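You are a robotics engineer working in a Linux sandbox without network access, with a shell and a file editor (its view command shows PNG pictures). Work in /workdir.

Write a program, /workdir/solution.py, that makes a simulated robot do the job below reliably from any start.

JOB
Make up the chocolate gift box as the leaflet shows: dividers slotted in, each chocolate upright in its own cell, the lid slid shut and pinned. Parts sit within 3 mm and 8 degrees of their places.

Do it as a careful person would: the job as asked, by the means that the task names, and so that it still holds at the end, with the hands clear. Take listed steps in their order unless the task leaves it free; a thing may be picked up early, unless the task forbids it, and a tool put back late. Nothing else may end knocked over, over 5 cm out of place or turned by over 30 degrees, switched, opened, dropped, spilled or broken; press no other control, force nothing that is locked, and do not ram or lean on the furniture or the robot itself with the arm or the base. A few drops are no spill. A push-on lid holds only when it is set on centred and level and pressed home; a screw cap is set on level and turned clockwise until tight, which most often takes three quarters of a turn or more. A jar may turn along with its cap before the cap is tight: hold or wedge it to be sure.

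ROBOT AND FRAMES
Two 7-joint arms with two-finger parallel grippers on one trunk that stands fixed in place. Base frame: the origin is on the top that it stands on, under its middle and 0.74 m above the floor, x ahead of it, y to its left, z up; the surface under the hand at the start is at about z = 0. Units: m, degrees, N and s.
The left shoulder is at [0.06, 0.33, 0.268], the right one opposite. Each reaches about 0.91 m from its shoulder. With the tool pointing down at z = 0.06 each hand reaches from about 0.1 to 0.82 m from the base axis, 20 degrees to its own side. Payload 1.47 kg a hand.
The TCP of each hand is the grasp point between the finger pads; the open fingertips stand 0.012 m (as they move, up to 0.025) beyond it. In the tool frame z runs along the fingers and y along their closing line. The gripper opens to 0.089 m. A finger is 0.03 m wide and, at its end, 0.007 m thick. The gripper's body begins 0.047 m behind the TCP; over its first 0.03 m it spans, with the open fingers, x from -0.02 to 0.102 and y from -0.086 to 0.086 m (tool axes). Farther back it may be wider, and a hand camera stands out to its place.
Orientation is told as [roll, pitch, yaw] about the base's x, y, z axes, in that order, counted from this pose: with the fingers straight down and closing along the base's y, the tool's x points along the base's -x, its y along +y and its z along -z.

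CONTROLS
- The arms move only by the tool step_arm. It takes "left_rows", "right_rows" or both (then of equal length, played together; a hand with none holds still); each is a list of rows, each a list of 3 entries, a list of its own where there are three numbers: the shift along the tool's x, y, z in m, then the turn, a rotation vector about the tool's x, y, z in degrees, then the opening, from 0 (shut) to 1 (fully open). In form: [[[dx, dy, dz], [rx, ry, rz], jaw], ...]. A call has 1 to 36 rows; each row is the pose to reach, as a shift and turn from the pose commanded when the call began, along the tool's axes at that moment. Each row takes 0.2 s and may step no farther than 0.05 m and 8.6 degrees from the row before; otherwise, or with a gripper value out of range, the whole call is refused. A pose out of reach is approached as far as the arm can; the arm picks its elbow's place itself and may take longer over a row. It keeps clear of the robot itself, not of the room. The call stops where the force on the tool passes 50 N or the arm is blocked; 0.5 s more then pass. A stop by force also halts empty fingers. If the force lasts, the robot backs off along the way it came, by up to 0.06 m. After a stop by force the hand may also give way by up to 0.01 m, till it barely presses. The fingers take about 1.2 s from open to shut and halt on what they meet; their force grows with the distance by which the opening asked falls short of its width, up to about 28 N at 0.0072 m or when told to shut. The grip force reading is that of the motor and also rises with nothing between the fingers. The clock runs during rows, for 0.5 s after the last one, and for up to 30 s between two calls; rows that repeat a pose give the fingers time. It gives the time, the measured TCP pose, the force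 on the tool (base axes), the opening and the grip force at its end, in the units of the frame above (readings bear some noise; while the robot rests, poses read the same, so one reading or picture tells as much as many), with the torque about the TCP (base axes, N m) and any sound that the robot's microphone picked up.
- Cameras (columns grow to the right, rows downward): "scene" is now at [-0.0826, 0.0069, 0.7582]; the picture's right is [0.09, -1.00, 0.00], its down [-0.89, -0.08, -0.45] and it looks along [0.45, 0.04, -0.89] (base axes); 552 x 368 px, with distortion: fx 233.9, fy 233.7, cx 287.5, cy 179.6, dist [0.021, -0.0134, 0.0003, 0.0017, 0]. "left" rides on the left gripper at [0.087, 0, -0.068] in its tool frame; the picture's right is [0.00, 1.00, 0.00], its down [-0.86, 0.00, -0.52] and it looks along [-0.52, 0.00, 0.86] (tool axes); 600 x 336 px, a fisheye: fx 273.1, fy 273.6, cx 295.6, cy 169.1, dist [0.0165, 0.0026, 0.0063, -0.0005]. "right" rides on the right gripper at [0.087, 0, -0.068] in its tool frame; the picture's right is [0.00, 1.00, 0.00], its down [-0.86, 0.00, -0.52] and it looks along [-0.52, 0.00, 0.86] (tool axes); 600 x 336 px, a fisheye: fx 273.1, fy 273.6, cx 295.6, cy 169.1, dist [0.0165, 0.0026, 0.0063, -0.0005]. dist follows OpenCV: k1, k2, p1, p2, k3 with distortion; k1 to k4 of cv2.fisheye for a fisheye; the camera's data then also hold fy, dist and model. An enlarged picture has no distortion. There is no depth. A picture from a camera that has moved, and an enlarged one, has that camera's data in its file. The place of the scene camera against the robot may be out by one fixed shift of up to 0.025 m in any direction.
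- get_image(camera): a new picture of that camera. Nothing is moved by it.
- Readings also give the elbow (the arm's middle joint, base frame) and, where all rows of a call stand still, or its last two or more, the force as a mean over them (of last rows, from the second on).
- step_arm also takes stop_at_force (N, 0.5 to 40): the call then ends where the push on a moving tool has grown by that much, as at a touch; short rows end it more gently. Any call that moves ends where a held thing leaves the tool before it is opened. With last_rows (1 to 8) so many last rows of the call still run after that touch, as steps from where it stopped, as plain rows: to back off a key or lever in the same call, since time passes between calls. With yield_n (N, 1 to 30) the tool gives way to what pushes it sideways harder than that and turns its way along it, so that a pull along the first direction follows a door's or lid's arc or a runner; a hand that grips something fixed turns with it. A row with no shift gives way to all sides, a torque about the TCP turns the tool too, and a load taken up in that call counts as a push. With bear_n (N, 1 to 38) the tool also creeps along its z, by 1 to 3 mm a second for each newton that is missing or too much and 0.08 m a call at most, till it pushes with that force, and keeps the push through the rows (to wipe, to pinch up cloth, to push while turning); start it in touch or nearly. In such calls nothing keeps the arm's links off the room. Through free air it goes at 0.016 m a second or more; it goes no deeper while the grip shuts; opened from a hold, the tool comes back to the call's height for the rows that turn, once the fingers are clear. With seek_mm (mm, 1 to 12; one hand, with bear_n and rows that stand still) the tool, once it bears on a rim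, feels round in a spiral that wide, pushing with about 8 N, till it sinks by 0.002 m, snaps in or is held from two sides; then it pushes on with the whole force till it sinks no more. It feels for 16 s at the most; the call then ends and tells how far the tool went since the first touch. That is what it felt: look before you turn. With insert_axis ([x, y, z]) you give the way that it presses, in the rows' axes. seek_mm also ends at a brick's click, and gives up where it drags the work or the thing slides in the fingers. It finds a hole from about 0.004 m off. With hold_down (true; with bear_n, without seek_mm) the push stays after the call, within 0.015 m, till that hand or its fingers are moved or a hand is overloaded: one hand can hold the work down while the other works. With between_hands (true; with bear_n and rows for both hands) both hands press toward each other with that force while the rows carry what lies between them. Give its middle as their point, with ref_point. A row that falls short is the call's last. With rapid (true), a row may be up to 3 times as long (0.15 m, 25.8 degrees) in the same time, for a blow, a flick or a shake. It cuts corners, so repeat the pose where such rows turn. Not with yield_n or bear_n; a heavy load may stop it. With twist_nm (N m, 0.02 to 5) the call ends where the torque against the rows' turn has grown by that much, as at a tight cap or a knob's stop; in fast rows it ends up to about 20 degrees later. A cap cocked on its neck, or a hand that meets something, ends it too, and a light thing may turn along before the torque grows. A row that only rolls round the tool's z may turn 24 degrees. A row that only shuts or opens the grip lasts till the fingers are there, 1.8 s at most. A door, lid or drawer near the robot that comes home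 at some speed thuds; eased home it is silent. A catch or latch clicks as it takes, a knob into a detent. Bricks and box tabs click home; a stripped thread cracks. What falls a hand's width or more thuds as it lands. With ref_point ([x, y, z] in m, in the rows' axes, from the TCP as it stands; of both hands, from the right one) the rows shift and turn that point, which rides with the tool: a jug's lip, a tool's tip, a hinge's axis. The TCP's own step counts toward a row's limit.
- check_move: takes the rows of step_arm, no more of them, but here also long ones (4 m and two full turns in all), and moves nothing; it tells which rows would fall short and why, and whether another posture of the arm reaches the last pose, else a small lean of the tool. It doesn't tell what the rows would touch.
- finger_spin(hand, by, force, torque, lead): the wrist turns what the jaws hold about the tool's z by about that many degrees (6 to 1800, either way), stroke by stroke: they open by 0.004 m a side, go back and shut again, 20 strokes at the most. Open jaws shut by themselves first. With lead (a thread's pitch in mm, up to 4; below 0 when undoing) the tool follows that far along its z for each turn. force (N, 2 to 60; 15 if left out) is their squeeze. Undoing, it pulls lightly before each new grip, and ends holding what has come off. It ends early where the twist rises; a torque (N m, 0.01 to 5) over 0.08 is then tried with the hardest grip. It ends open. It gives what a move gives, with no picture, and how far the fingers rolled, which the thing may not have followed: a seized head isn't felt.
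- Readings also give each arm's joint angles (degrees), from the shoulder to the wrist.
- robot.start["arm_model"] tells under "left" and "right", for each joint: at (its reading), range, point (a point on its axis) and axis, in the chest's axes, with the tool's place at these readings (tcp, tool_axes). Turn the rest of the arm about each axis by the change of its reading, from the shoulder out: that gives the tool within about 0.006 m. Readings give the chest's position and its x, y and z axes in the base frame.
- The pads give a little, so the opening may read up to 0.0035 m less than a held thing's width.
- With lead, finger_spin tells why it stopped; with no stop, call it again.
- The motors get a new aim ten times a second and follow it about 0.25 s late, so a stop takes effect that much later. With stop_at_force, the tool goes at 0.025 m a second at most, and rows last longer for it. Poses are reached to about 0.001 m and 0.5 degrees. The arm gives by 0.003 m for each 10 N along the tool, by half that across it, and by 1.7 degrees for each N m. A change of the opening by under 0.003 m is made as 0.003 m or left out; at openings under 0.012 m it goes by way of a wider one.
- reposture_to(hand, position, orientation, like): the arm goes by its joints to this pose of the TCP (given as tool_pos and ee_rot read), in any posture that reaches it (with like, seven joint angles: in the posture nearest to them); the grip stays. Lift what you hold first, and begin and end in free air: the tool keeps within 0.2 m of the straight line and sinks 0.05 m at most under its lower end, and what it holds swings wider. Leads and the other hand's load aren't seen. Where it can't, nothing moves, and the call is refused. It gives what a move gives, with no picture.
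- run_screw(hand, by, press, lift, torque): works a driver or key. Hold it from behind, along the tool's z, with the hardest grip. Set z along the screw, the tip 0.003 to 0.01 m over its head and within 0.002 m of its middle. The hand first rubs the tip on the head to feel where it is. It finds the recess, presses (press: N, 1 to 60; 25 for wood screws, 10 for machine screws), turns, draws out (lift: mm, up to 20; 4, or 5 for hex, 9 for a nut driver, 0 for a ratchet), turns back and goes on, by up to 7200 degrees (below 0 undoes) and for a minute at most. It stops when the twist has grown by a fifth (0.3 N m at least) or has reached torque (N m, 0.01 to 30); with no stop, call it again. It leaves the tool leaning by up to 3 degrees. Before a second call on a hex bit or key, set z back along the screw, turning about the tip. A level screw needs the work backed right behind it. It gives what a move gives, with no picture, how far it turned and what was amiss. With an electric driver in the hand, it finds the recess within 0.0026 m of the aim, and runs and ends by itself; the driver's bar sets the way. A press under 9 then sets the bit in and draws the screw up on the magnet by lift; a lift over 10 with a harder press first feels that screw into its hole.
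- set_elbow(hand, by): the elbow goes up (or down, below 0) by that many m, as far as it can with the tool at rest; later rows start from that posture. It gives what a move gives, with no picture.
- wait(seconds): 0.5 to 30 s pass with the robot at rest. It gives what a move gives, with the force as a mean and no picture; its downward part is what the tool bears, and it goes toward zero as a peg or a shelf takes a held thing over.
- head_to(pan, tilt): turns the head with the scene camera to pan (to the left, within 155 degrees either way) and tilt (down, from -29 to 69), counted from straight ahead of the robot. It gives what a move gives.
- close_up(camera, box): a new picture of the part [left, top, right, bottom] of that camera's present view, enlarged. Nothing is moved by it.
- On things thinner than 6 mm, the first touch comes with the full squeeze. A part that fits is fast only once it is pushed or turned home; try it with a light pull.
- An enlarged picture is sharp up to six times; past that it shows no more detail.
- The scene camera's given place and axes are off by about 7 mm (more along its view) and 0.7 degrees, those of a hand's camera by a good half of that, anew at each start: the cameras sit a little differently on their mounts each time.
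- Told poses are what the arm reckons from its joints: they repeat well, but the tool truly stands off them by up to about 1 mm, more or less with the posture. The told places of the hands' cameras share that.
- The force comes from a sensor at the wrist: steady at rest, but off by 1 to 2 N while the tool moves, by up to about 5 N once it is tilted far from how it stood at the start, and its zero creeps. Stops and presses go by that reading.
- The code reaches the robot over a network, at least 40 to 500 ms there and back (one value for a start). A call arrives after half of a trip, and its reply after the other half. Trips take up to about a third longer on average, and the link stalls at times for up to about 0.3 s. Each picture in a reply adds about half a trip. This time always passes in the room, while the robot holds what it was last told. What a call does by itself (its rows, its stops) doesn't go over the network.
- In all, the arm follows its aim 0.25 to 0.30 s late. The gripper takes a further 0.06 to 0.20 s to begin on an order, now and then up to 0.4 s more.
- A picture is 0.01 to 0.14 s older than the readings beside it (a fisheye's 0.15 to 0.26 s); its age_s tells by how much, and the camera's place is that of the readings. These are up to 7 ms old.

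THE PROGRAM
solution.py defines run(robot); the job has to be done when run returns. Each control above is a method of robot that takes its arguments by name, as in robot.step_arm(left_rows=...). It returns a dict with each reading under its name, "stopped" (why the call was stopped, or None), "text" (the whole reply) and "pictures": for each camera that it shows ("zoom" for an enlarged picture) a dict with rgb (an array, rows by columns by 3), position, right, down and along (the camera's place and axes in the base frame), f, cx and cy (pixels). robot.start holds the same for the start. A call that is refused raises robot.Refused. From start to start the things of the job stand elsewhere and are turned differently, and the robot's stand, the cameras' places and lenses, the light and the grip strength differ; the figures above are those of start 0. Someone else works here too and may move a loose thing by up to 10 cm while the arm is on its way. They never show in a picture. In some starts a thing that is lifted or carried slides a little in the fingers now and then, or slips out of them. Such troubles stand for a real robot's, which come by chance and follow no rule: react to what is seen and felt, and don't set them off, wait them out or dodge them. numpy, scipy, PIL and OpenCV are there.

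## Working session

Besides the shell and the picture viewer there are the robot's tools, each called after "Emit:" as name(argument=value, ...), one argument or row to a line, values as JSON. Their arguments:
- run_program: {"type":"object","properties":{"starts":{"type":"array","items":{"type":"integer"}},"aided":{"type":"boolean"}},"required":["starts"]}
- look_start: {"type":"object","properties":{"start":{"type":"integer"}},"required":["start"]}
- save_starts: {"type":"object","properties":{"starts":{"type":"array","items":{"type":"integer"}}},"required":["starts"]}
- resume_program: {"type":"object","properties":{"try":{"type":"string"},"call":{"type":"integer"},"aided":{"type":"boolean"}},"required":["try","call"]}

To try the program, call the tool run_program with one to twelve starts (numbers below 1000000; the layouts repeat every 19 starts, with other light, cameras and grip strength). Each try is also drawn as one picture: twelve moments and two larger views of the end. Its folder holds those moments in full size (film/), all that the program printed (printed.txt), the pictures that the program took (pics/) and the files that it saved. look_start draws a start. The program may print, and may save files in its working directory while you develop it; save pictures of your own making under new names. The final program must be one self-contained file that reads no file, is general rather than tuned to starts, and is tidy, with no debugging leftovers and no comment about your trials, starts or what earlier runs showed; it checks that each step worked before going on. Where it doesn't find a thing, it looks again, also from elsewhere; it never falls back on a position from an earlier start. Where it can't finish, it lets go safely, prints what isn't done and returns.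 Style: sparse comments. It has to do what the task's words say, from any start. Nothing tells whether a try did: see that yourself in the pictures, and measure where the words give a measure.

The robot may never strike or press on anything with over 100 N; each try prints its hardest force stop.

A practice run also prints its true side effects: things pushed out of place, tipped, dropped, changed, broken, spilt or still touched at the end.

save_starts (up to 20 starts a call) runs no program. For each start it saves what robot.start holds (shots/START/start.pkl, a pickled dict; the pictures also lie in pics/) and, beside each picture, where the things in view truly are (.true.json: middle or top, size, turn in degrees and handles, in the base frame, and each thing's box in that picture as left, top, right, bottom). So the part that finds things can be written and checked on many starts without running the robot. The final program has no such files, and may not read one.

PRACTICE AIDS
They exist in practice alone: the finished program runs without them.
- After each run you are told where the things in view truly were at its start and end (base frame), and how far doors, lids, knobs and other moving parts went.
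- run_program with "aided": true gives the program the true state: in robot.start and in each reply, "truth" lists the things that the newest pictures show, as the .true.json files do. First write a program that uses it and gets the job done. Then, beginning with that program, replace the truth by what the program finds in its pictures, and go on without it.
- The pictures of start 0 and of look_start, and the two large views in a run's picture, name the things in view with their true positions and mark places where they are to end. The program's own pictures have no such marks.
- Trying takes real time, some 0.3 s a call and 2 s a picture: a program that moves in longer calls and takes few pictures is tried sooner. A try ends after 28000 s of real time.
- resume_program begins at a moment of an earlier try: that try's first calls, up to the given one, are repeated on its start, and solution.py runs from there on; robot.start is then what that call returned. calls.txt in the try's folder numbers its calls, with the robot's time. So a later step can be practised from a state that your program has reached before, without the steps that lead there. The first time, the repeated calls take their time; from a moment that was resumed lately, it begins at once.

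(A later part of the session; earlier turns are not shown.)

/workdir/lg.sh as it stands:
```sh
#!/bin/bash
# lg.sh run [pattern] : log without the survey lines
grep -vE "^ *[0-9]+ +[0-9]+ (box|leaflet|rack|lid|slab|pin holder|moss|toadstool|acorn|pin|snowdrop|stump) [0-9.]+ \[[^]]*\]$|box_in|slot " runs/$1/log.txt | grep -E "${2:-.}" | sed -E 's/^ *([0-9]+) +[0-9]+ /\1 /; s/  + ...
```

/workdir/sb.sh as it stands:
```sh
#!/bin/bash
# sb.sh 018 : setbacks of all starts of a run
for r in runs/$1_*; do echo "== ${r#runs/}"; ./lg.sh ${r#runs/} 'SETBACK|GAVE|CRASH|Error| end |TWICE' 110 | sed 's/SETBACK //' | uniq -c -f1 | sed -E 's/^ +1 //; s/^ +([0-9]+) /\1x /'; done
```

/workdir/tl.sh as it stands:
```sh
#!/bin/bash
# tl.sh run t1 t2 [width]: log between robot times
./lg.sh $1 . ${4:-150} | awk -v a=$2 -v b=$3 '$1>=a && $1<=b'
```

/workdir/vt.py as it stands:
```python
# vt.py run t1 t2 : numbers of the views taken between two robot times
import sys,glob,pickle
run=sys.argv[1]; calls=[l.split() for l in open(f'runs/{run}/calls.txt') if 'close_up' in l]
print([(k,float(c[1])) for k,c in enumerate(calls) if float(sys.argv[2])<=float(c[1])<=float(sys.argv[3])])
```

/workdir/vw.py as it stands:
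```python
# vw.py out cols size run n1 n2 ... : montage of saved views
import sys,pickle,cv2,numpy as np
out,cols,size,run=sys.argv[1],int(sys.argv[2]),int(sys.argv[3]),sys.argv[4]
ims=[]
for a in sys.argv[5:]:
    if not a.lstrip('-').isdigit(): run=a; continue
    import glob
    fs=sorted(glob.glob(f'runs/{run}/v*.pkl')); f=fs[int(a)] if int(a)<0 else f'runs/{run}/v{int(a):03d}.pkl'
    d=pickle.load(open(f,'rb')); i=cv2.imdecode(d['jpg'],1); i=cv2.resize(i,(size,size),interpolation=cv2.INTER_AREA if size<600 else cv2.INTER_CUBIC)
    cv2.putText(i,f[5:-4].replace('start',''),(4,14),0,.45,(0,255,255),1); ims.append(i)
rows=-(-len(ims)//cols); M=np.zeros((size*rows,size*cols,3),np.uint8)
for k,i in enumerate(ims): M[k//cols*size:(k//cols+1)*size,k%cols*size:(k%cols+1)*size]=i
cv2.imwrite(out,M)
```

Emit:
run_program(
  starts=[220,221,222,223,228,231,232,233,234,235,236,237],
  aided=true,
)

```text
start 220: the program ran to its end; ended at 882 s after 444 calls; force stops 0; side effects: none; picture: runs/038_start220/film.png
truly, at the start (base frame, m): wooden chocolate box middle [0.278, -0.129, 0.023], turned -98.0 degrees; long divider middle [0.143, -0.546, 0.019], turned -68.0 degrees; long divider middle [0.182, -0.53, 0.019], turned -68.0 degrees; short divider middle [0.221, -0.514, 0.019], turned -68.0 degrees; short divider middle [0.259, -0.498, 0.019], turned -68.0 degrees; moss chocolate middle [0.238, 0.313, 0.013], turned 18.0 degrees; toadstool chocolate middle [0.348, 0.054, 0.014], turned 21.0 degrees; stump chocolate middle [0.271, 0.132, 0.024], turned 100.0 degrees; snowdrop chocolate middle [0.126, 0.178, 0.014], turned 135.0 degrees; acorn chocolate middle [0.101, -0.092, 0.015], turned -31.0 degrees; moss chocolate middle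 [0.141, -0.174, 0.013], turned -169.0 degrees; toadstool chocolate middle [0.318, -0.033, 0.013], turned -4.0 degrees; stump chocolate middle [0.363, 0.198, 0.012], turned -167.0 degrees; snowdrop chocolate middle [0.191, 0.15, 0.026], turned 27.0 degrees; sliding lid middle [0.242, -0.328, 0.009], turned -97.0 degrees; toadstool lock pin middle [0.324, 0.358, 0.006], turned -151.0 degrees
truly, at the end (base frame, m): wooden chocolate box middle [0.278, -0.129, 0.023], turned -98.0 degrees; long divider middle [0.167, -0.541, 0.018], turned -70.0 degrees; long divider middle [0.182, -0.53, 0.019], turned -68.0 degrees; short divider middle [0.221, -0.514, 0.019], turned -68.0 degrees; short divider middle [0.259, -0.498, 0.019], turned -68.0 degrees; moss chocolate middle [0.238, 0.313, 0.013], turned 18.0 degrees; toadstool chocolate middle [0.348, 0.054, 0.014], turned 21.0 degrees; stump chocolate middle [0.271, 0.132, 0.024], turned 100.0 degrees; snowdrop chocolate middle [0.126, 0.178, 0.014], turned 135.0 degrees; acorn chocolate middle [0.101, -0.092, 0.015], turned -31.0 degrees; moss chocolate middle [0.141, -0.174, 0.013], turned -169.0 degrees; toadstool chocolate middle [0.318, -0.033, 0.013], turned -4.0 degrees; stump chocolate middle [0.363, 0.198, 0.012], turned -167.0 degrees; snowdrop chocolate middle [0.191, 0.15, 0.026], turned 27.0 degrees; sliding lid middle [0.242, -0.328, 0.009], turned -97.0 degrees; toadstool lock pin middle [0.324, 0.358, 0.006], turned -151.0 degrees

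start 221: the program ran to its end; ended at 1220 s after 729 calls; force stops 0; side effects: none; picture: runs/038_start221/film.png
truly, at the start (base frame, m): wooden chocolate box middle [0.354, -0.027, 0.023], turned -88.0 degrees; long divider middle [0.186, -0.402, 0.019], turned -82.0 degrees; long divider middle [0.227, -0.396, 0.019], turned -82.0 degrees; short divider middle [0.269, -0.391, 0.019], turned -82.0 degrees; short divider middle [0.311, -0.385, 0.019], turned -82.0 degrees; moss chocolate middle [0.282, 0.355, 0.013], turned -87.0 degrees; toadstool chocolate middle [0.296, 0.187, 0.026], turned -1.0 degrees; stump chocolate middle [0.384, 0.103, 0.024], turned -118.0 degrees; snowdrop chocolate middle [0.478, -0.111, 0.014], turned -161.0 degrees; acorn chocolate middle [0.476, 0.266, 0.015], turned 175.0 degrees; moss chocolate middle [0.238, 0.001, 0.013], turned -61.0 degrees; toadstool chocolate middle [0.359, 0.268, 0.026], turned -96.0 degrees; stump chocolate middle [0.237, 0.198, 0.012], turned 105.0 degrees; snowdrop chocolate middle [0.458, 0.178, 0.014], turned 91.0 degrees; sliding lid middle [0.346, -0.209, 0.009], turned -93.0 degrees; toadstool lock pin middle [0.435, 0.343, 0.006], turned -38.0 degrees
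truly, at the end (base frame, m): wooden chocolate box middle [0.355, -0.027, 0.023], turned -88.0 degrees; long divider middle [0.377, -0.026, 0.015], turned -88.0 degrees; long divider middle [0.332, -0.028, 0.015], turned -88.0 degrees; short divider middle [0.355, -0.05, 0.015], turned 2.0 degrees; short divider middle [0.354, -0.003, 0.015], turned 2.0 degrees; moss chocolate middle [0.357, -0.074, 0.018], turned -115.0 degrees; toadstool chocolate middle [0.397, 0.022, 0.019], turned 73.0 degrees; stump chocolate middle [0.313, -0.074, 0.017], turned -34.0 degrees; snowdrop chocolate middle [0.352, 0.019, 0.019], turned 115.0 degrees; acorn chocolate middle [0.355, -0.027, 0.02], turned -166.0 degrees; moss chocolate middle [0.311, 0.018, 0.018], turned -114.0 degrees; toadstool chocolate middle [0.311, -0.028, 0.019], turned -60.0 degrees; stump chocolate middle [0.398, -0.024, 0.017], turned 103.0 degrees; snowdrop chocolate middle [0.4, -0.073, 0.019], turned -153.0 degrees; sliding lid middle [0.355, -0.029, 0.046], turned -88.0 degrees; toadstool lock pin middle [0.357, -0.101, 0.051], turned -117.0 degrees

start 222: the program ran to its end; ended at 1298 s after 742 calls; force stops 0; side effects: none; picture: runs/038_start222/film.png
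truly, at the start (base frame, m): wooden chocolate box middle [0.301, -0.231, 0.023], turned -90.0 degrees; long divider middle [0.296, -0.599, 0.019], turned -101.0 degrees; long divider middle [0.337, -0.607, 0.019], turned -101.0 degrees; short divider middle [0.378, -0.615, 0.019], turned -101.0 degrees; short divider middle [0.419, -0.623, 0.019], turned -101.0 degrees; moss chocolate middle [0.214, 0.049, 0.025], turned 9.0 degrees; toadstool chocolate middle [0.35, 0.19, 0.014], turned 10.0 degrees; stump chocolate middle [0.418, -0.103, 0.012], turned -91.0 degrees; snowdrop chocolate middle [0.169, -0.311, 0.014], turned 77.0 degrees; acorn chocolate middle [0.144, -0.243, 0.015], turned -50.0 degrees; moss chocolate middle [0.417, 0.129, 0.013], turned -6.0 degrees; toadstool chocolate middle [0.209, 0.139, 0.014], turned -46.0 degrees; stump chocolate middle [0.418, 0.0, 0.012], turned -105.0 degrees; snowdrop chocolate middle [0.368, 0.036, 0.026], turned -171.0 degrees; sliding lid middle [0.317, -0.422, 0.009], turned -99.0 degrees; toadstool lock pin middle [0.267, 0.195, 0.006], turned 49.0 degrees
truly, at the end (base frame, m): wooden chocolate box middle [0.302, -0.231, 0.023], turned -90.0 degrees; long divider middle [0.324, -0.231, 0.015], turned 90.0 degrees; long divider middle [0.28, -0.231, 0.015], turned -90.0 degrees; short divider middle [0.302, -0.255, 0.015], turned 0.0 degrees; short divider middle [0.302, -0.207, 0.015], turned 0.0 degrees; moss chocolate middle [0.259, -0.185, 0.018], turned 23.0 degrees; toadstool chocolate middle [0.259, -0.231, 0.019], turned 0.0 degrees; stump chocolate middle [0.258, -0.276, 0.017], turned -91.0 degrees; snowdrop chocolate middle [0.302, -0.185, 0.019], turned -5.0 degrees; acorn chocolate middle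 [0.302, -0.231, 0.02], turned 24.0 degrees; moss chocolate middle [0.302, -0.278, 0.018], turned -94.0 degrees; toadstool chocolate middle [0.346, -0.184, 0.019], turned 53.0 degrees; stump chocolate middle [0.346, -0.232, 0.017], turned -146.0 degrees; snowdrop chocolate middle [0.345, -0.277, 0.019], turned 0.0 degrees; sliding lid middle [0.302, -0.233, 0.046], turned -90.0 degrees; toadstool lock pin middle [0.302, -0.305, 0.051], turned 8.0 degrees

start 223: the program ran to its end; ended at 1739 s after 845 calls; force stops 0; side effects: none; picture: runs/038_start223/film.png
truly, at the start (base frame, m): wooden chocolate box middle [0.347, 0.057, 0.023], turned -91.0 degrees; long divider middle [0.325, -0.32, 0.019], turned -110.0 degrees; long divider middle [0.364, -0.334, 0.019], turned -110.0 degrees; short divider middle [0.404, -0.348, 0.019], turned -110.0 degrees; short divider middle [0.443, -0.362, 0.019], turned -110.0 degrees; moss chocolate middle [0.309, 0.425, 0.014], turned 93.0 degrees; toadstool chocolate middle [0.469, 0.052, 0.014], turned 30.0 degrees; stump chocolate middle [0.264, 0.403, 0.012], turned 1.0 degrees; snowdrop chocolate middle [0.474, 0.166, 0.014], turned 179.0 degrees; acorn chocolate middle [0.312, 0.212, 0.027], turned -135.0 degrees; moss chocolate middle [0.462, 0.249, 0.013], turned -85.0 degrees; toadstool chocolate middle [0.37, 0.507, 0.014], turned 141.0 degrees; stump chocolate middle [0.231, 0.1, 0.012], turned -174.0 degrees; snowdrop chocolate middle [0.229, 0.233, 0.011], turned 41.0 degrees; sliding lid middle [0.392, -0.13, 0.009], turned -78.0 degrees; toadstool lock pin middle [0.184, 0.39, 0.006], turned 16.0 degrees
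truly, at the end (base frame, m): wooden chocolate box middle [0.347, 0.057, 0.023], turned -91.0 degrees; long divider middle [0.37, 0.057, 0.015], turned -90.0 degrees; long divider middle [0.326, 0.058, 0.015], turned -91.0 degrees; short divider middle [0.347, 0.034, 0.015], turned -1.0 degrees; short divider middle [0.348, 0.081, 0.015], turned 179.0 degrees; moss chocolate middle [0.304, 0.104, 0.018], turned 115.0 degrees; toadstool chocolate middle [0.303, 0.058, 0.019], turned 0.0 degrees; stump chocolate middle [0.303, 0.01, 0.017], turned -43.0 degrees; snowdrop chocolate middle [0.391, 0.011, 0.019], turned 42.0 degrees; acorn chocolate middle [0.347, 0.059, 0.02], turned -105.0 degrees; moss chocolate middle [0.348, 0.011, 0.018], turned 177.0 degrees; toadstool chocolate middle [0.391, 0.103, 0.019], turned -22.0 degrees; stump chocolate middle [0.392, 0.057, 0.017], turned -124.0 degrees; snowdrop chocolate middle [0.348, 0.104, 0.019], turned -121.0 degrees; sliding lid middle [0.348, 0.055, 0.046], turned -91.0 degrees; toadstool lock pin middle [0.347, -0.017, 0.051], turned -68.0 degrees

start 228: the program ran to its end; ended at 1553 s after 829 calls; force stops 0; side effects: none; picture: runs/038_start228/film.png
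truly, at the start (base frame, m): wooden chocolate box middle [0.369, 0.066, 0.023], turned -88.0 degrees; long divider middle [0.277, -0.309, 0.019], turned -112.0 degrees; long divider middle [0.315, -0.325, 0.019], turned -112.0 degrees; short divider middle [0.354, -0.341, 0.019], turned -112.0 degrees; short divider middle [0.393, -0.357, 0.019], turned -112.0 degrees; moss chocolate middle [0.476, 0.228, 0.013], turned -78.0 degrees; toadstool chocolate middle [0.429, 0.286, 0.026], turned -76.0 degrees; stump chocolate middle [0.292, 0.454, 0.012], turned 117.0 degrees; snowdrop chocolate middle [0.225, 0.079, 0.014], turned -142.0 degrees; acorn chocolate middle [0.408, 0.434, 0.015], turned 129.0 degrees; moss chocolate middle [0.368, 0.498, 0.013], turned -100.0 degrees; toadstool chocolate middle [0.257, 0.186, 0.014], turned -157.0 degrees; stump chocolate middle [0.185, 0.134, 0.012], turned -9.0 degrees; snowdrop chocolate middle [0.212, -0.068, 0.014], turned 24.0 degrees; sliding lid middle [0.338, -0.13, 0.009], turned -96.0 degrees; toadstool lock pin middle [0.114, 0.201, 0.006], turned 9.0 degrees
truly, at the end (base frame, m): wooden chocolate box middle [0.369, 0.075, 0.023], turned -87.0 degrees; long divider middle [0.392, 0.077, 0.015], turned -87.0 degrees; long divider middle [0.348, 0.074, 0.015], turned -87.0 degrees; short divider middle [0.37, 0.052, 0.015], turned 3.0 degrees; short divider middle [0.369, 0.099, 0.015], turned 3.0 degrees; moss chocolate middle [0.324, 0.119, 0.018], turned -177.0 degrees; toadstool chocolate middle [0.326, 0.073, 0.019], turned 119.0 degrees; stump chocolate middle [0.413, 0.078, 0.017], turned 102.0 degrees; snowdrop chocolate middle [0.415, 0.031, 0.019], turned 62.0 degrees; acorn chocolate middle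 [0.369, 0.076, 0.02], turned -169.0 degrees; moss chocolate middle [0.372, 0.029, 0.018], turned -24.0 degrees; toadstool chocolate middle [0.41, 0.125, 0.019], turned -142.0 degrees; stump chocolate middle [0.327, 0.027, 0.017], turned -83.0 degrees; snowdrop chocolate middle [0.367, 0.121, 0.019], turned -46.0 degrees; sliding lid middle [0.369, 0.072, 0.046], turned -87.0 degrees; toadstool lock pin middle [0.372, 0.0, 0.051], turned 24.0 degrees

start 231: the program ran to its end; ended at 1331 s after 761 calls; force stops 0; side effects: none; picture: runs/038_start231/film.png
truly, at the start (base frame, m): wooden chocolate box middle [0.348, 0.058, 0.023], turned -93.0 degrees; long divider middle [0.334, -0.328, 0.019], turned -84.0 degrees; long divider middle [0.376, -0.323, 0.019], turned -84.0 degrees; short divider middle [0.418, -0.319, 0.019], turned -84.0 degrees; short divider middle [0.459, -0.315, 0.019], turned -84.0 degrees; moss chocolate middle [0.459, 0.245, 0.013], turned 46.0 degrees; toadstool chocolate middle [0.326, 0.334, 0.026], turned -143.0 degrees; stump chocolate middle [0.303, 0.213, 0.024], turned 161.0 degrees; snowdrop chocolate middle [0.456, 0.178, 0.014], turned -13.0 degrees; acorn chocolate middle [0.461, 0.084, 0.015], turned 84.0 degrees; moss chocolate middle [0.145, 0.262, 0.013], turned -113.0 degrees; toadstool chocolate middle [0.266, 0.432, 0.014], turned -133.0 degrees; stump chocolate middle [0.232, 0.386, 0.012], turned -179.0 degrees; snowdrop chocolate middle [0.225, 0.129, 0.014], turned 134.0 degrees; sliding lid middle [0.293, -0.131, 0.009], turned -84.0 degrees; toadstool lock pin middle [0.461, 0.309, 0.007], turned -9.0 degrees
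truly, at the end (base frame, m): wooden chocolate box middle [0.348, 0.058, 0.023], turned -93.0 degrees; long divider middle [0.37, 0.057, 0.015], turned -93.0 degrees; long divider middle [0.326, 0.059, 0.015], turned -93.0 degrees; short divider middle [0.347, 0.034, 0.015], turned -3.0 degrees; short divider middle [0.35, 0.082, 0.015], turned -3.0 degrees; moss chocolate middle [0.346, 0.011, 0.018], turned 83.0 degrees; toadstool chocolate middle [0.395, 0.102, 0.019], turned -99.0 degrees; stump chocolate middle [0.392, 0.056, 0.017], turned 112.0 degrees; snowdrop chocolate middle [0.39, 0.01, 0.019], turned 148.0 degrees; acorn chocolate middle [0.348, 0.058, 0.02], turned 107.0 degrees; moss chocolate middle [0.307, 0.107, 0.018], turned -147.0 degrees; toadstool chocolate middle [0.305, 0.06, 0.019], turned 124.0 degrees; stump chocolate middle [0.303, 0.014, 0.017], turned -93.0 degrees; snowdrop chocolate middle [0.35, 0.105, 0.019], turned -179.0 degrees; sliding lid middle [0.348, 0.056, 0.046], turned -93.0 degrees; toadstool lock pin middle [0.345, -0.016, 0.051], turned -102.0 degrees

start 232: the program ran to its end; ended at 1696 s after 892 calls; force stops 0; side effects: none; picture: runs/038_start232/film.png
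truly, at the start (base frame, m): wooden chocolate box middle [0.185, -0.104, 0.023], turned -88.0 degrees; long divider middle [0.116, -0.513, 0.019], turned -103.0 degrees; long divider middle [0.157, -0.522, 0.019], turned -103.0 degrees; short divider middle [0.198, -0.532, 0.019], turned -103.0 degrees; short divider middle [0.239, -0.541, 0.019], turned -103.0 degrees; moss chocolate middle [0.257, 0.198, 0.013], turned 136.0 degrees; toadstool chocolate middle [0.06, -0.08, 0.014], turned -132.0 degrees; stump chocolate middle [0.305, -0.023, 0.012], turned -11.0 degrees; snowdrop chocolate middle [0.32, 0.05, 0.011], turned -46.0 degrees; acorn chocolate middle [0.077, 0.046, 0.013], turned -85.0 degrees; moss chocolate middle [0.206, 0.153, 0.025], turned 111.0 degrees; toadstool chocolate middle [0.082, 0.095, 0.013], turned -83.0 degrees; stump chocolate middle [0.116, 0.237, 0.012], turned 151.0 degrees; snowdrop chocolate middle [0.068, -0.204, 0.014], turned 30.0 degrees; sliding lid middle [0.228, -0.306, 0.009], turned -89.0 degrees; toadstool lock pin middle [0.016, 0.189, 0.006], turned -143.0 degrees
truly, at the end (base frame, m): wooden chocolate box middle [0.206, -0.099, 0.023], turned -84.0 degrees; long divider middle [0.228, -0.097, 0.015], turned -84.0 degrees; long divider middle [0.184, -0.101, 0.015], turned -84.0 degrees; short divider middle [0.208, -0.122, 0.015], turned 6.0 degrees; short divider middle [0.203, -0.076, 0.015], turned 6.0 degrees; moss chocolate middle [0.211, -0.146, 0.018], turned 140.0 degrees; toadstool chocolate middle [0.244, -0.048, 0.019], turned -159.0 degrees; stump chocolate middle [0.167, -0.151, 0.017], turned 26.0 degrees; snowdrop chocolate middle [0.254, -0.141, 0.019], turned 61.0 degrees; acorn chocolate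 middle [0.206, -0.099, 0.02], turned 29.0 degrees; moss chocolate middle [0.157, -0.058, 0.018], turned -58.0 degrees; toadstool chocolate middle [0.162, -0.104, 0.019], turned -130.0 degrees; stump chocolate middle [0.25, -0.094, 0.017], turned 77.0 degrees; snowdrop chocolate middle [0.2, -0.053, 0.019], turned 65.0 degrees; sliding lid middle [0.221, -0.296, 0.009], turned -93.0 degrees; toadstool lock pin middle [0.016, 0.189, 0.006], turned -143.0 degrees

start 233: the program ran to its end; ended at 1415 s after 819 calls; force stops 0; side effects: none; picture: runs/038_start233/film.png
truly, at the start (base frame, m): wooden chocolate box middle [0.283, -0.075, 0.023], turned -85.0 degrees; long divider middle [0.364, -0.492, 0.019], turned -65.0 degrees; long divider middle [0.402, -0.474, 0.019], turned -65.0 degrees; short divider middle [0.44, -0.457, 0.019], turned -65.0 degrees; short divider middle [0.478, -0.439, 0.019], turned -65.0 degrees; moss chocolate middle [0.399, 0.242, 0.013], turned -108.0 degrees; toadstool chocolate middle [0.41, 0.18, 0.014], turned -115.0 degrees; stump chocolate middle [0.187, 0.19, 0.012], turned -107.0 degrees; snowdrop chocolate middle [0.403, 0.019, 0.011], turned 48.0 degrees; acorn chocolate middle [0.157, -0.028, 0.015], turned 146.0 degrees; moss chocolate middle [0.355, 0.191, 0.025], turned -36.0 degrees; toadstool chocolate middle [0.347, 0.364, 0.014], turned -169.0 degrees; stump chocolate middle [0.407, -0.172, 0.012], turned 124.0 degrees; snowdrop chocolate middle [0.151, -0.186, 0.014], turned -172.0 degrees; sliding lid middle [0.295, -0.26, 0.009], turned -93.0 degrees; toadstool lock pin middle [0.117, 0.223, 0.006], turned -79.0 degrees
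truly, at the end (base frame, m): wooden chocolate box middle [0.283, -0.074, 0.023], turned -84.0 degrees; long divider middle [0.306, -0.072, 0.015], turned -84.0 degrees; long divider middle [0.261, -0.076, 0.015], turned -84.0 degrees; short divider middle [0.286, -0.098, 0.015], turned 6.0 degrees; short divider middle [0.281, -0.051, 0.015], turned 6.0 degrees; moss chocolate middle [0.288, -0.12, 0.018], turned -93.0 degrees; toadstool chocolate middle [0.24, -0.079, 0.019], turned -111.0 degrees; stump chocolate middle [0.243, -0.125, 0.017], turned -31.0 degrees; snowdrop chocolate middle [0.331, -0.116, 0.019], turned 96.0 degrees; acorn chocolate middle [0.283, -0.074, 0.02], turned 161.0 degrees; moss chocolate middle [0.235, -0.033, 0.018], turned -49.0 degrees; toadstool chocolate middle [0.322, -0.023, 0.019], turned 60.0 degrees; stump chocolate middle [0.326, -0.07, 0.017], turned 177.0 degrees; snowdrop chocolate middle [0.279, -0.028, 0.019], turned 56.0 degrees; sliding lid middle [0.284, -0.076, 0.046], turned -84.0 degrees; toadstool lock pin middle [0.291, -0.148, 0.051], turned -116.0 degrees

start 234: the program ran to its end; ended at 1347 s after 674 calls; force stops 0; side effects: none; picture: runs/038_start234/film.png
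truly, at the start (base frame, m): wooden chocolate box middle [0.365, -0.025, 0.023], turned -94.0 degrees; long divider middle [0.188, -0.44, 0.019], turned -62.0 degrees; long divider middle [0.225, -0.42, 0.019], turned -62.0 degrees; short divider middle [0.262, -0.4, 0.019], turned -62.0 degrees; short divider middle [0.299, -0.38, 0.019], turned -62.0 degrees; moss chocolate middle [0.404, 0.331, 0.013], turned 59.0 degrees; toadstool chocolate middle [0.245, 0.22, 0.014], turned 90.0 degrees; stump chocolate middle [0.235, 0.029, 0.012], turned 116.0 degrees; snowdrop chocolate middle [0.361, 0.235, 0.026], turned -6.0 degrees; acorn chocolate middle [0.308, 0.242, 0.027], turned 119.0 degrees; moss chocolate middle [0.245, 0.102, 0.013], turned 1.0 degrees; toadstool chocolate middle [0.461, 0.1, 0.014], turned -174.0 degrees; stump chocolate middle [0.38, 0.409, 0.012], turned 33.0 degrees; snowdrop chocolate middle [0.473, 0.266, 0.014], turned 150.0 degrees; sliding lid middle [0.243, -0.205, 0.009], turned -89.0 degrees; toadstool lock pin middle [0.302, 0.387, 0.006], turned 107.0 degrees
truly, at the end (base frame, m): wooden chocolate box middle [0.365, -0.025, 0.023], turned -94.0 degrees; long divider middle [0.387, -0.026, 0.015], turned -94.0 degrees; long divider middle [0.343, -0.024, 0.015], turned -94.0 degrees; short divider middle [0.363, -0.049, 0.015], turned -4.0 degrees; short divider middle [0.367, -0.001, 0.015], turned -4.0 degrees; moss chocolate middle [0.325, 0.024, 0.018], turned 15.0 degrees; toadstool chocolate middle [0.322, -0.023, 0.019], turned -114.0 degrees; stump chocolate middle [0.319, -0.069, 0.017], turned 85.0 degrees; snowdrop chocolate middle [0.369, 0.021, 0.019], turned 29.0 degrees; acorn chocolate middle [0.365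, -0.025, 0.02], turned 10.0 degrees; moss chocolate middle [0.363, -0.071, 0.018], turned 66.0 degrees; toadstool chocolate middle [0.413, 0.021, 0.019], turned 34.0 degrees; stump chocolate middle [0.409, -0.028, 0.017], turned -62.0 degrees; snowdrop chocolate middle [0.406, -0.074, 0.019], turned -70.0 degrees; sliding lid middle [0.365, -0.027, 0.046], turned -94.0 degrees; toadstool lock pin middle [0.36, -0.099, 0.051], turned -124.0 degrees

start 235: the program ran to its end; ended at 1127 s after 680 calls; force stops 0; side effects: none; picture: runs/038_start235/film.png
truly, at the start (base frame, m): wooden chocolate box middle [0.368, -0.041, 0.023], turned -91.0 degrees; long divider middle [0.313, -0.453, 0.019], turned -79.0 degrees; long divider middle [0.354, -0.445, 0.019], turned -79.0 degrees; short divider middle [0.396, -0.437, 0.019], turned -79.0 degrees; short divider middle [0.437, -0.429, 0.019], turned -79.0 degrees; moss chocolate middle [0.24, 0.119, 0.013], turned 167.0 degrees; toadstool chocolate middle [0.463, 0.243, 0.014], turned -46.0 degrees; stump chocolate middle [0.199, 0.276, 0.012], turned 124.0 degrees; snowdrop chocolate middle [0.425, 0.292, 0.014], turned -7.0 degrees; acorn chocolate middle [0.218, 0.025, 0.015], turned 149.0 degrees; moss chocolate middle [0.445, 0.346, 0.013], turned -162.0 degrees; toadstool chocolate middle [0.384, 0.397, 0.014], turned 41.0 degrees; stump chocolate middle [0.253, 0.361, 0.012], turned -110.0 degrees; snowdrop chocolate middle [0.47, 0.075, 0.014], turned 155.0 degrees; sliding lid middle [0.394, -0.241, 0.009], turned -68.0 degrees; toadstool lock pin middle [0.357, 0.301, 0.006], turned 76.0 degrees
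truly, at the end (base frame, m): wooden chocolate box middle [0.369, -0.039, 0.023], turned -91.0 degrees; long divider middle [0.391, -0.039, 0.015], turned -91.0 degrees; long divider middle [0.347, -0.038, 0.015], turned -91.0 degrees; short divider middle [0.368, -0.062, 0.015], turned -1.0 degrees; short divider middle [0.37, -0.015, 0.015], turned -1.0 degrees; moss chocolate middle [0.368, -0.086, 0.018], turned 89.0 degrees; toadstool chocolate middle [0.325, -0.039, 0.019], turned -46.0 degrees; stump chocolate middle [0.412, -0.04, 0.017], turned -10.0 degrees; snowdrop chocolate middle [0.412, -0.086, 0.019], turned 70.0 degrees; acorn chocolate middle [0.369, -0.039, 0.02], turned -157.0 degrees; moss chocolate middle [0.326, 0.008, 0.018], turned 152.0 degrees; toadstool chocolate middle [0.414, 0.007, 0.019], turned -109.0 degrees; stump chocolate middle [0.324, -0.085, 0.017], turned -92.0 degrees; snowdrop chocolate middle [0.37, 0.007, 0.019], turned 157.0 degrees; sliding lid middle [0.369, -0.041, 0.046], turned -91.0 degrees; toadstool lock pin middle [0.368, -0.113, 0.051], turned -91.0 degrees

start 236: the program ran to its end; ended at 1550 s after 716 calls; force stops 0; side effects: none; picture: runs/038_start236/film.png
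truly, at the start (base frame, m): wooden chocolate box middle [0.373, -0.045, 0.023], turned -90.0 degrees; long divider middle [0.186, -0.418, 0.019], turned -76.0 degrees; long divider middle [0.226, -0.408, 0.019], turned -76.0 degrees; short divider middle [0.267, -0.398, 0.019], turned -76.0 degrees; short divider middle [0.308, -0.387, 0.019], turned -76.0 degrees; moss chocolate middle [0.309, 0.131, 0.025], turned -132.0 degrees; toadstool chocolate middle [0.476, 0.168, 0.014], turned 121.0 degrees; stump chocolate middle [0.357, 0.402, 0.012], turned -97.0 degrees; snowdrop chocolate middle [0.474, 0.083, 0.014], turned -68.0 degrees; acorn chocolate middle [0.205, -0.063, 0.015], turned -93.0 degrees; moss chocolate middle [0.322, 0.219, 0.025], turned 179.0 degrees; toadstool chocolate middle [0.279, 0.35, 0.014], turned -63.0 degrees; stump chocolate middle [0.468, 0.296, 0.012], turned -15.0 degrees; snowdrop chocolate middle [0.238, 0.25, 0.014], turned -20.0 degrees; sliding lid middle [0.335, -0.225, 0.009], turned -90.0 degrees; toadstool lock pin middle [0.4, 0.374, 0.03], turned -16.0 degrees
truly, at the end (base frame, m): wooden chocolate box middle [0.373, -0.045, 0.023], turned -90.0 degrees; long divider middle [0.395, -0.044, 0.015], turned -90.0 degrees; long divider middle [0.351, -0.044, 0.015], turned -90.0 degrees; short divider middle [0.373, -0.068, 0.015], turned 0.0 degrees; short divider middle [0.373, -0.021, 0.015], turned 0.0 degrees; moss chocolate middle [0.374, -0.091, 0.018], turned -62.0 degrees; toadstool chocolate middle [0.33, -0.045, 0.019], turned 81.0 degrees; stump chocolate middle [0.417, -0.045, 0.017], turned -175.0 degrees; snowdrop chocolate middle [0.416, -0.092, 0.019], turned 96.0 degrees; acorn chocolate middle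 [0.373, -0.044, 0.02], turned -66.0 degrees; moss chocolate middle [0.329, 0.002, 0.018], turned -21.0 degrees; toadstool chocolate middle [0.416, 0.001, 0.019], turned 72.0 degrees; stump chocolate middle [0.328, -0.091, 0.017], turned 32.0 degrees; snowdrop chocolate middle [0.373, 0.002, 0.019], turned -124.0 degrees; sliding lid middle [0.373, -0.047, 0.046], turned -90.0 degrees; toadstool lock pin middle [0.373, -0.119, 0.051], turned -94.0 degrees

start 237: the program ran to its end; ended at 1643 s after 798 calls; force stops 0; side effects: none; picture: runs/038_start237/film.png
truly, at the start (base frame, m): wooden chocolate box middle [0.348, -0.026, 0.023], turned -90.0 degrees; long divider middle [0.336, -0.401, 0.019], turned -116.0 degrees; long divider middle [0.374, -0.42, 0.019], turned -116.0 degrees; short divider middle [0.412, -0.438, 0.019], turned -116.0 degrees; short divider middle [0.45, -0.456, 0.019], turned -116.0 degrees; moss chocolate middle [0.455, 0.181, 0.015], turned 31.0 degrees; toadstool chocolate middle [0.324, 0.421, 0.014], turned -104.0 degrees; stump chocolate middle [0.237, -0.075, 0.012], turned -138.0 degrees; snowdrop chocolate middle [0.461, -0.064, 0.014], turned 101.0 degrees; acorn chocolate middle [0.214, 0.278, 0.015], turned -27.0 degrees; moss chocolate middle [0.331, 0.094, 0.025], turned 115.0 degrees; toadstool chocolate middle [0.412, 0.344, 0.014], turned -83.0 degrees; stump chocolate middle [0.461, -0.137, 0.012], turned -59.0 degrees; snowdrop chocolate middle [0.204, -0.011, 0.014], turned 75.0 degrees; sliding lid middle [0.298, -0.222, 0.009], turned 24.0 degrees; toadstool lock pin middle [0.163, 0.231, 0.006], turned -173.0 degrees
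truly, at the end (base frame, m): wooden chocolate box middle [0.348, -0.025, 0.023], turned -90.0 degrees; long divider middle [0.37, -0.024, 0.015], turned -90.0 degrees; long divider middle [0.326, -0.024, 0.015], turned -90.0 degrees; short divider middle [0.348, -0.048, 0.015], turned 0.0 degrees; short divider middle [0.348, -0.001, 0.015], turned 0.0 degrees; moss chocolate middle [0.348, -0.071, 0.018], turned 111.0 degrees; toadstool chocolate middle [0.392, 0.022, 0.019], turned 103.0 degrees; stump chocolate middle [0.305, -0.071, 0.017], turned 138.0 degrees; snowdrop chocolate middle [0.347, 0.022, 0.019], turned 166.0 degrees; acorn chocolate middle [0.348, -0.025, 0.02], turned -149.0 degrees; moss chocolate middle [0.304, 0.022, 0.018], turned -49.0 degrees; toadstool chocolate middle [0.304, -0.024, 0.019], turned 134.0 degrees; stump chocolate middle [0.391, -0.025, 0.017], turned 49.0 degrees; snowdrop chocolate middle [0.392, -0.071, 0.019], turned 145.0 degrees; sliding lid middle [0.348, -0.027, 0.046], turned -90.0 degrees; toadstool lock pin middle [0.348, -0.099, 0.051], turned 49.0 degrees
```

```bash
cd /workdir; ./sb.sh 038
```

```text
== 038_start220
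164 the long divider slipped out of the fingers. 
218 LOOK TWICE {'acorn': -1}
2x 315 the fingers missed the long divider. 
510 the fingers met something beside the long divider. 
568 LOOK TWICE {'acorn': -1}
3x 614 the fingers met something beside the long divider. 
824 LOOK TWICE {'acorn': -1}
879 the fingers met something beside the long divider. 
882 end NOT DONE 0
== 038_start221
499 the snowdrop is not where it should be. 
1220 end done 15
== 038_start222
1298 end done 15
== 038_start223
174 LOOK TWICE {'stump': 1}
816 the moss is not where it should be. 
1739 end done 15
== 038_start228
418 the toadstool slipped out of the fingers. 
479 LOOK TWICE {'stump': -1}
900 no stump is to be seen. 
1320 the lid sticks in its grooves. 
1553 end done 15
== 038_start231
835 the stump is not where it should be. 
1331 end done 15
== 038_start232
200 LOOK TWICE {'pin': 1, 'toadstool': -1}
1589 the lid is not where it should be. 
7x 1687 the right hand finds no free way. 
1696 end NOT DONE 13
== 038_start233
1414 end done 15
== 038_start234
548 the fingers missed the stump. 
1347 end done 15
== 038_start235
1127 end done 15
== 038_start236
1550 end done 15
== 038_start237
641 the snowdrop is not where it should be. 
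1454 the pin slipped out of the fingers. 
1642 end done 15
```

```bash
cd /workdir; ./tl.sh 038_start232 1540 1700 170 | uniq; ./lg.sh 038_start232 "DRAGG|REFUSED|BACK" 170; python3 vt.py 038_start232 1560 1700; echo; ./tl.sh 038_start228 1280 1330 150;  ./tl.sh 038_start228 405 540 120 | grep -v "refit box"
```

```text
1543 refit box [ 0.14 -0.14 0.09 -0.03 -0.03 -0.02] 0.92
1543 refit stump [-0.45 -0.14 -0.31 -0.02 0.46 0. ] 0.6
1543 CHECK stump [-0.45 -0.14 -0.31 -0.02 0.46 0. ]
1543 true-est stump [ 0.69 -0.16 0.02] tilt 0 0 
1543 STEP toadstool [ 0. -44.] again
1557 refit box [-0.02 0.02 -0.21 0.02 -0.06 0.06] 0.92
1557 refit toadstool [ 0.05 0.17 -0.19 -0.04 0.15 -0. ] 0.89
1557 CHECK toadstool [ 0.05 0.17 -0.19 -0.04 0.15 -0. ]
1557 true-est toadstool [-0.19 -0.38 0.6 ] tilt 0 0 
1557 STEP acorn [0. 0.] again
1570 refit box [-0.12 0.09 -0.06 0.02 0.08 -0.05] 0.95
1570 refit acorn [ 0.34 0.02 0.27 -0.12 -0.02 -0. ] 0.8
1570 CHECK acorn [ 0.34 0.02 0.27 -0.12 -0.02 -0. ]
1570 true-est acorn [0.11 0.11 0.2 ] tilt 0 0 
1570 STEP lid [0. 0.] 
1583 LID [ 227.59 -303.77 -0.2 -0.09 -0.31 -89.41] 0.88
1583 refit lid [ 0.02 -0.01 -0.24 0.1 -0.17 -0.01] 0.88
1583 true-est lid [ 0.42 -0.06 0.24] tilt 0 0 dyaw 0.4
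1589 approach lid right 270.0 -10.0 0.0 -5.2 cost 8.6
1589 refit lid [-1.32 1.54 -0. 0.01 0. -0.62] 0.06
1589 SETBACK the lid is not where it should be. 
1589 STEP lid [0. 0.] 
1650 refit box [ 0.19 0.53 0.39 -0.12 -0.02 0.07] 0.91
1650 refit lid's bar [ 2.79 -0.66 0.84 0.01 -0.07 -0.04] 0.48
1673 LID [ 169.58 -283.81 -0.04 0.16 -0.21 -85.43] 0.84
1673 refit lid [ 0. -0.01 -0.05 0.19 -0.03 -0.01] 0.84
1673 true-est lid [ 0.29 -0.02 0.04] tilt 0 0 dyaw 0.4
1679 approach lid right 270.0 -20.0 0.0 -5.2 cost 11.9
1679 refit lid [ 0.19 0.23 0.01 0.03 0. -0.02] 0.89
1685 grasp lid 0.0111 0.0115 28.4 [0. 0.7 0.4]
1687 SETBACK the right hand finds no free way. 
1687 STEP lid [0. 0.] 
1689 SETBACK the right hand finds no free way. 
1689 STEP lid [0. 0.] 
1689 SETBACK the right hand finds no free way. 
1689 STEP lid [0. 0.] 
1689 SETBACK the right hand finds no free way. 
1689 STEP lid [0. 0.] 
1689 SETBACK the right hand finds no free way. 
1689 STEP lid [0. 0.] 
1689 SETBACK the right hand finds no free way. 
1689 STEP lid [0. 0.] 
1689 SETBACK the right hand finds no free way. 
1690 stop step_arm 889 stopped in row 2 (right hand): touch
1696 end NOT DONE 13
227 DRAGGED box [ 185.37 -103.96 0.04 -0. 0.01 -87.77] [205.16 -98.41 0.04 -0. 0.01 -83.77] [-1.3 -0.4 1.4] 0.0067
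1589 SETBACK the lid is not where it should be. 
1687 SETBACK the right hand finds no free way. 
1689 SETBACK the right hand finds no free way. 
1689 SETBACK the right hand finds no free way. 
1689 SETBACK the right hand finds no free way. 
1689 SETBACK the right hand finds no free way. 
1689 SETBACK the right hand finds no free way. 
1689 SETBACK the right hand finds no free way. 
[(165, 1563.2), (166, 1569.9), (167, 1577.2), (168, 1583.4), (169, 1589.7), (170, 1597.9), (171, 1601.5), (172, 1609.5), (173, 1613.0), (174, 1628.4), (175, 1640.9), (176, 1650.1), (177, 1664.4), (178, 1672.8), (179, 1679.2)]

1285 LID [ 338.41 -128.14 -0.32 -0. 0.06 -96.35] 0.91
1285 refit lid [-0. -0. -0.33 -0.03 0.01 -0. ] 0.91
1285 true-est lid [-0.17 0.3 0.33] tilt 0 0 dyaw 0.4
1292 approach lid right 90.0 0.0 0.0 0.0 cost 0.0
1292 refit lid [-0.25 -0.22 -0.01 -0.08 -0.01 0.01] 0.98
1296 stop step_arm 680 stopped in row 10 (right hand): touch
1298 grasp lid 0.0111 0.0116 21.7 [0. 0.5 0.3]
1302 refit lid [ 0.49 0.09 -0.3 -0.04 -0.08 0. ] 0.98
1302 refit box [ 1.11 1.1 -0.55 0.23 0.09 -0.08] 0.91
1302 true-est lid [-0.33 0.83 0.51] tilt 2 2 dyaw 0.1
1307 stop step_arm 689 stopped in row 4 (right hand): touch
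1309 refit box [-0.17 0.04 0.22 0.02 -0.01 -0.02] 0.95
1309 lid 140 [0.1 0.4 0.9] [139.58 -0.04 2.73 0.01 -2.02 0. ]
1311 refit box [-0. 0.02 -0.16 -0.02 -0. 0.08] 0.95
1311 lid 125 [ 0.5 0.4 -0.5] [125.31 -0.18 1.54 0.03 -1.12 -0.08]
1315 refit box [-11.94 0.86 0.06 -0.04 0.02 0.1 ] 0.93
1315 lid 100 [ 0.5 -3.3 5. ] [113.12 0.12 1.24 0.07 -0.44 -0.28]
1320 SETBACK the lid sticks in its grooves. 
1320 STEP lid [0. 0.] 
1327 stop step_arm 701 stopped in row 9 (right hand): touch
407 approach toadstool left 170.0 0.0 -10.0 0.0 cost 6.7
407 refit toadstool [-1.01 -0.09 -1.39 -0.03 0.08 0. ] 0.97
407 true-est toadstool [ 0.48 -0.15 0.61] tilt 0 0 
414 grasp toadstool 0.0279 0.0264 13.8 [0.2 0.4 0.3]
418 stop reposture_to 210 stopped (left hand): the held thing left the tool
418 SETBACK the toadstool slipped out of the fingers. 
418 STEP toadstool [-47. 44.] 
479 LOOK TWICE {'stump': -1}
514 among 0.45 0.37
540 refit toadstool [ 4.94 -3.54 0. 0.04 -0.06 0. ] 0.26
```

```bash
cd /workdir; ./lg.sh 038_start220 "stray|FALLEN|true-est|approach|grasp|SETBACK" 130 | head -32; python3 vt.py 038_start220 260 320
```

```text
155 approach long divider right 0.0 0.0 0.0 1.3 cost -1.3
161 grasp long divider 0.003 0.0027 25.3 [ 0.5 -0.1 0. ]
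164 SETBACK the long divider slipped out of the fingers. 
268 stray [0.68, 0.6, 0.68, 0.63]
293 stray [0.77, 0.87, 0.88, 0.77]
293 FALLEN [ 167.55 -540.4 17.37] roll 91 share 0.88
293 true-est long divider [-0.55 -0.6 0.63] tilt 90 90 dyaw -0.0
305 approach long divider right 0.0 0.0 15.0 1.3 cost 4.1
314 grasp long divider 0.0197 0.0065 0.0 [ 0.4 -0.2 0.2]
315 SETBACK the fingers missed the long divider. 
383 stray [0.49, 0.46, 0.5, 0.49]
404 stray [0.77, 0.87, 0.77, 0.88]
404 FALLEN [ 167.31 -540.28 17.44] roll -91 share 0.88
404 true-est long divider [-0.31 -0.72 0.56] tilt 90 90 dyaw 0.0
416 approach long divider right 180.0 0.0 15.0 1.3 cost 4.1
425 grasp long divider 0.0197 0.0071 0.1 [ 0.7 -0.1 0.3]
427 SETBACK the fingers missed the long divider. 
506 approach long divider right 0.0 0.0 0.0 1.3 cost -1.3
510 SETBACK the fingers met something beside the long divider. 
610 approach long divider right 0.0 0.0 0.0 1.3 cost -1.3
614 SETBACK the fingers met something beside the long divider. 
692 approach long divider right 0.0 0.0 0.0 1.3 cost -1.3
696 SETBACK the fingers met something beside the long divider. 
760 approach long divider right 0.0 0.0 0.0 1.3 cost -1.3
765 SETBACK the fingers met something beside the long divider. 
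875 approach long divider right 0.0 0.0 0.0 1.3 cost -1.3
879 SETBACK the fingers met something beside the long divider. 
[(35, 262.4), (36, 268.0), (37, 283.6), (38, 287.3), (39, 292.7)]
```

```bash
cd /workdir; python3 vw.py tmp/m.png 3 520 038_start220 37 38 39 038_start232 177 178 179
```

```text
(no output)
```

View /workdir/tmp/m.png

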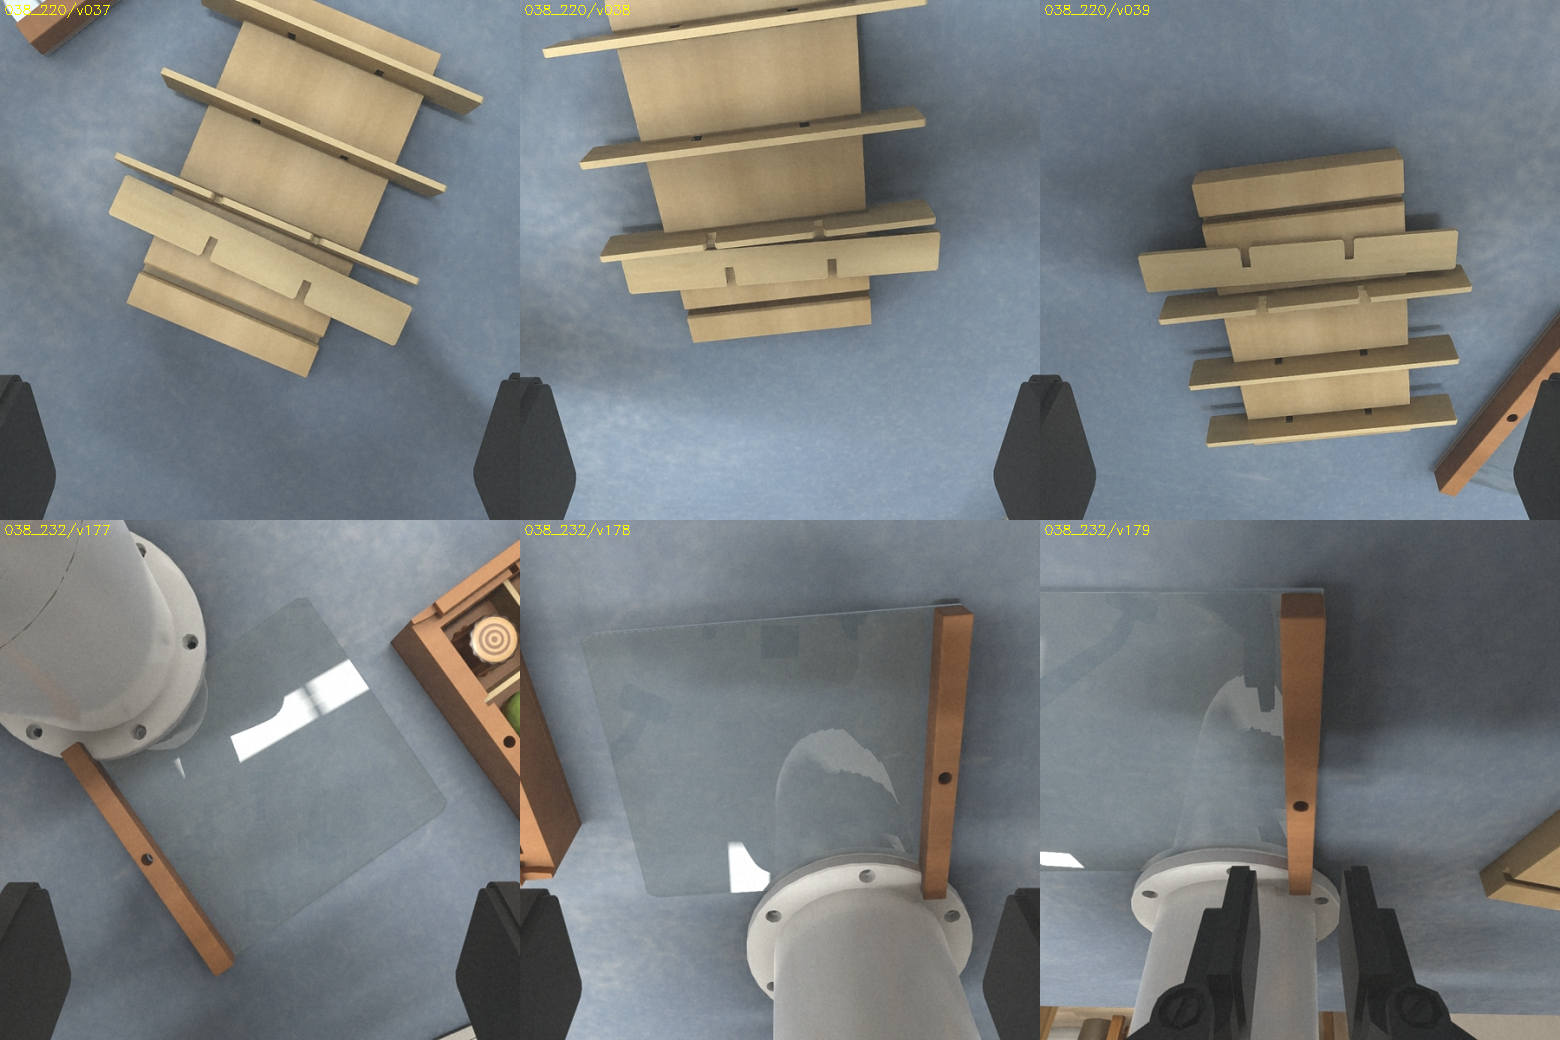

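```bash
cd /workdir; awk '$1>=430 && $1<=480' runs/038_start228/log.txt | grep -E "stump|toadstool|snowdrop" | cut -c1-60; t=$(python3 vt.py 038_start228 419 452); echo $t; grep -E "^ *1[0-9][0-9] .*stump" runs/038_start223/log.txt | cut -c1-50; ./tl.sh 038_start234 530 550
```

```text
 447  570 toadstool 0.92 [258. 187.]
 447  570 toadstool 0.87 [424. 181.]
 447  571 snowdrop 0.9 [216. -69.]
 447  571 stump 0.9 [290. 453.]
 447  572 snowdrop 0.78 [228.  75.]
 479  597 LOOK TWICE {'stump': -1}
 479  604 toadstool 0.82 [256. 187.]
 479  604 toadstool 0.82 [426. 179.]
 479  605 snowdrop 0.91 [228.  79.]
 479  605 snowdrop 0.87 [218. -71.]
 479  605 stump 0.85 [290. 455.]
[(49, 429.8), (50, 433.5), (51, 443.9), (52, 447.4)]
 153  336 stump 0.88 [265. 402.]
 153  336 stump 0.84 [229.  98.]
 153  337 stump 0.62 [141.  76.]
 174  357 LOOK TWICE {'stump': 1}
 174  365 stump 0.78 [231. 100.]
 174  366 stump 0.75 [265. 404.]
536 approach stump left 190.0 0.0 0.0 0.0 cost 0.0
536 refit stump [-0.95 -0.12 -0.86 0.13 -0.58 0. ] 0.83
536 true-est stump [-0.46 -0.24 -0.2 ] tilt 0 0 
546 grasp stump 0.0275 0.0137 0.1 [-0.3 0. -0.9]
548 SETBACK the fingers missed the stump. 
548 STEP stump [ 0. 44.] 
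```

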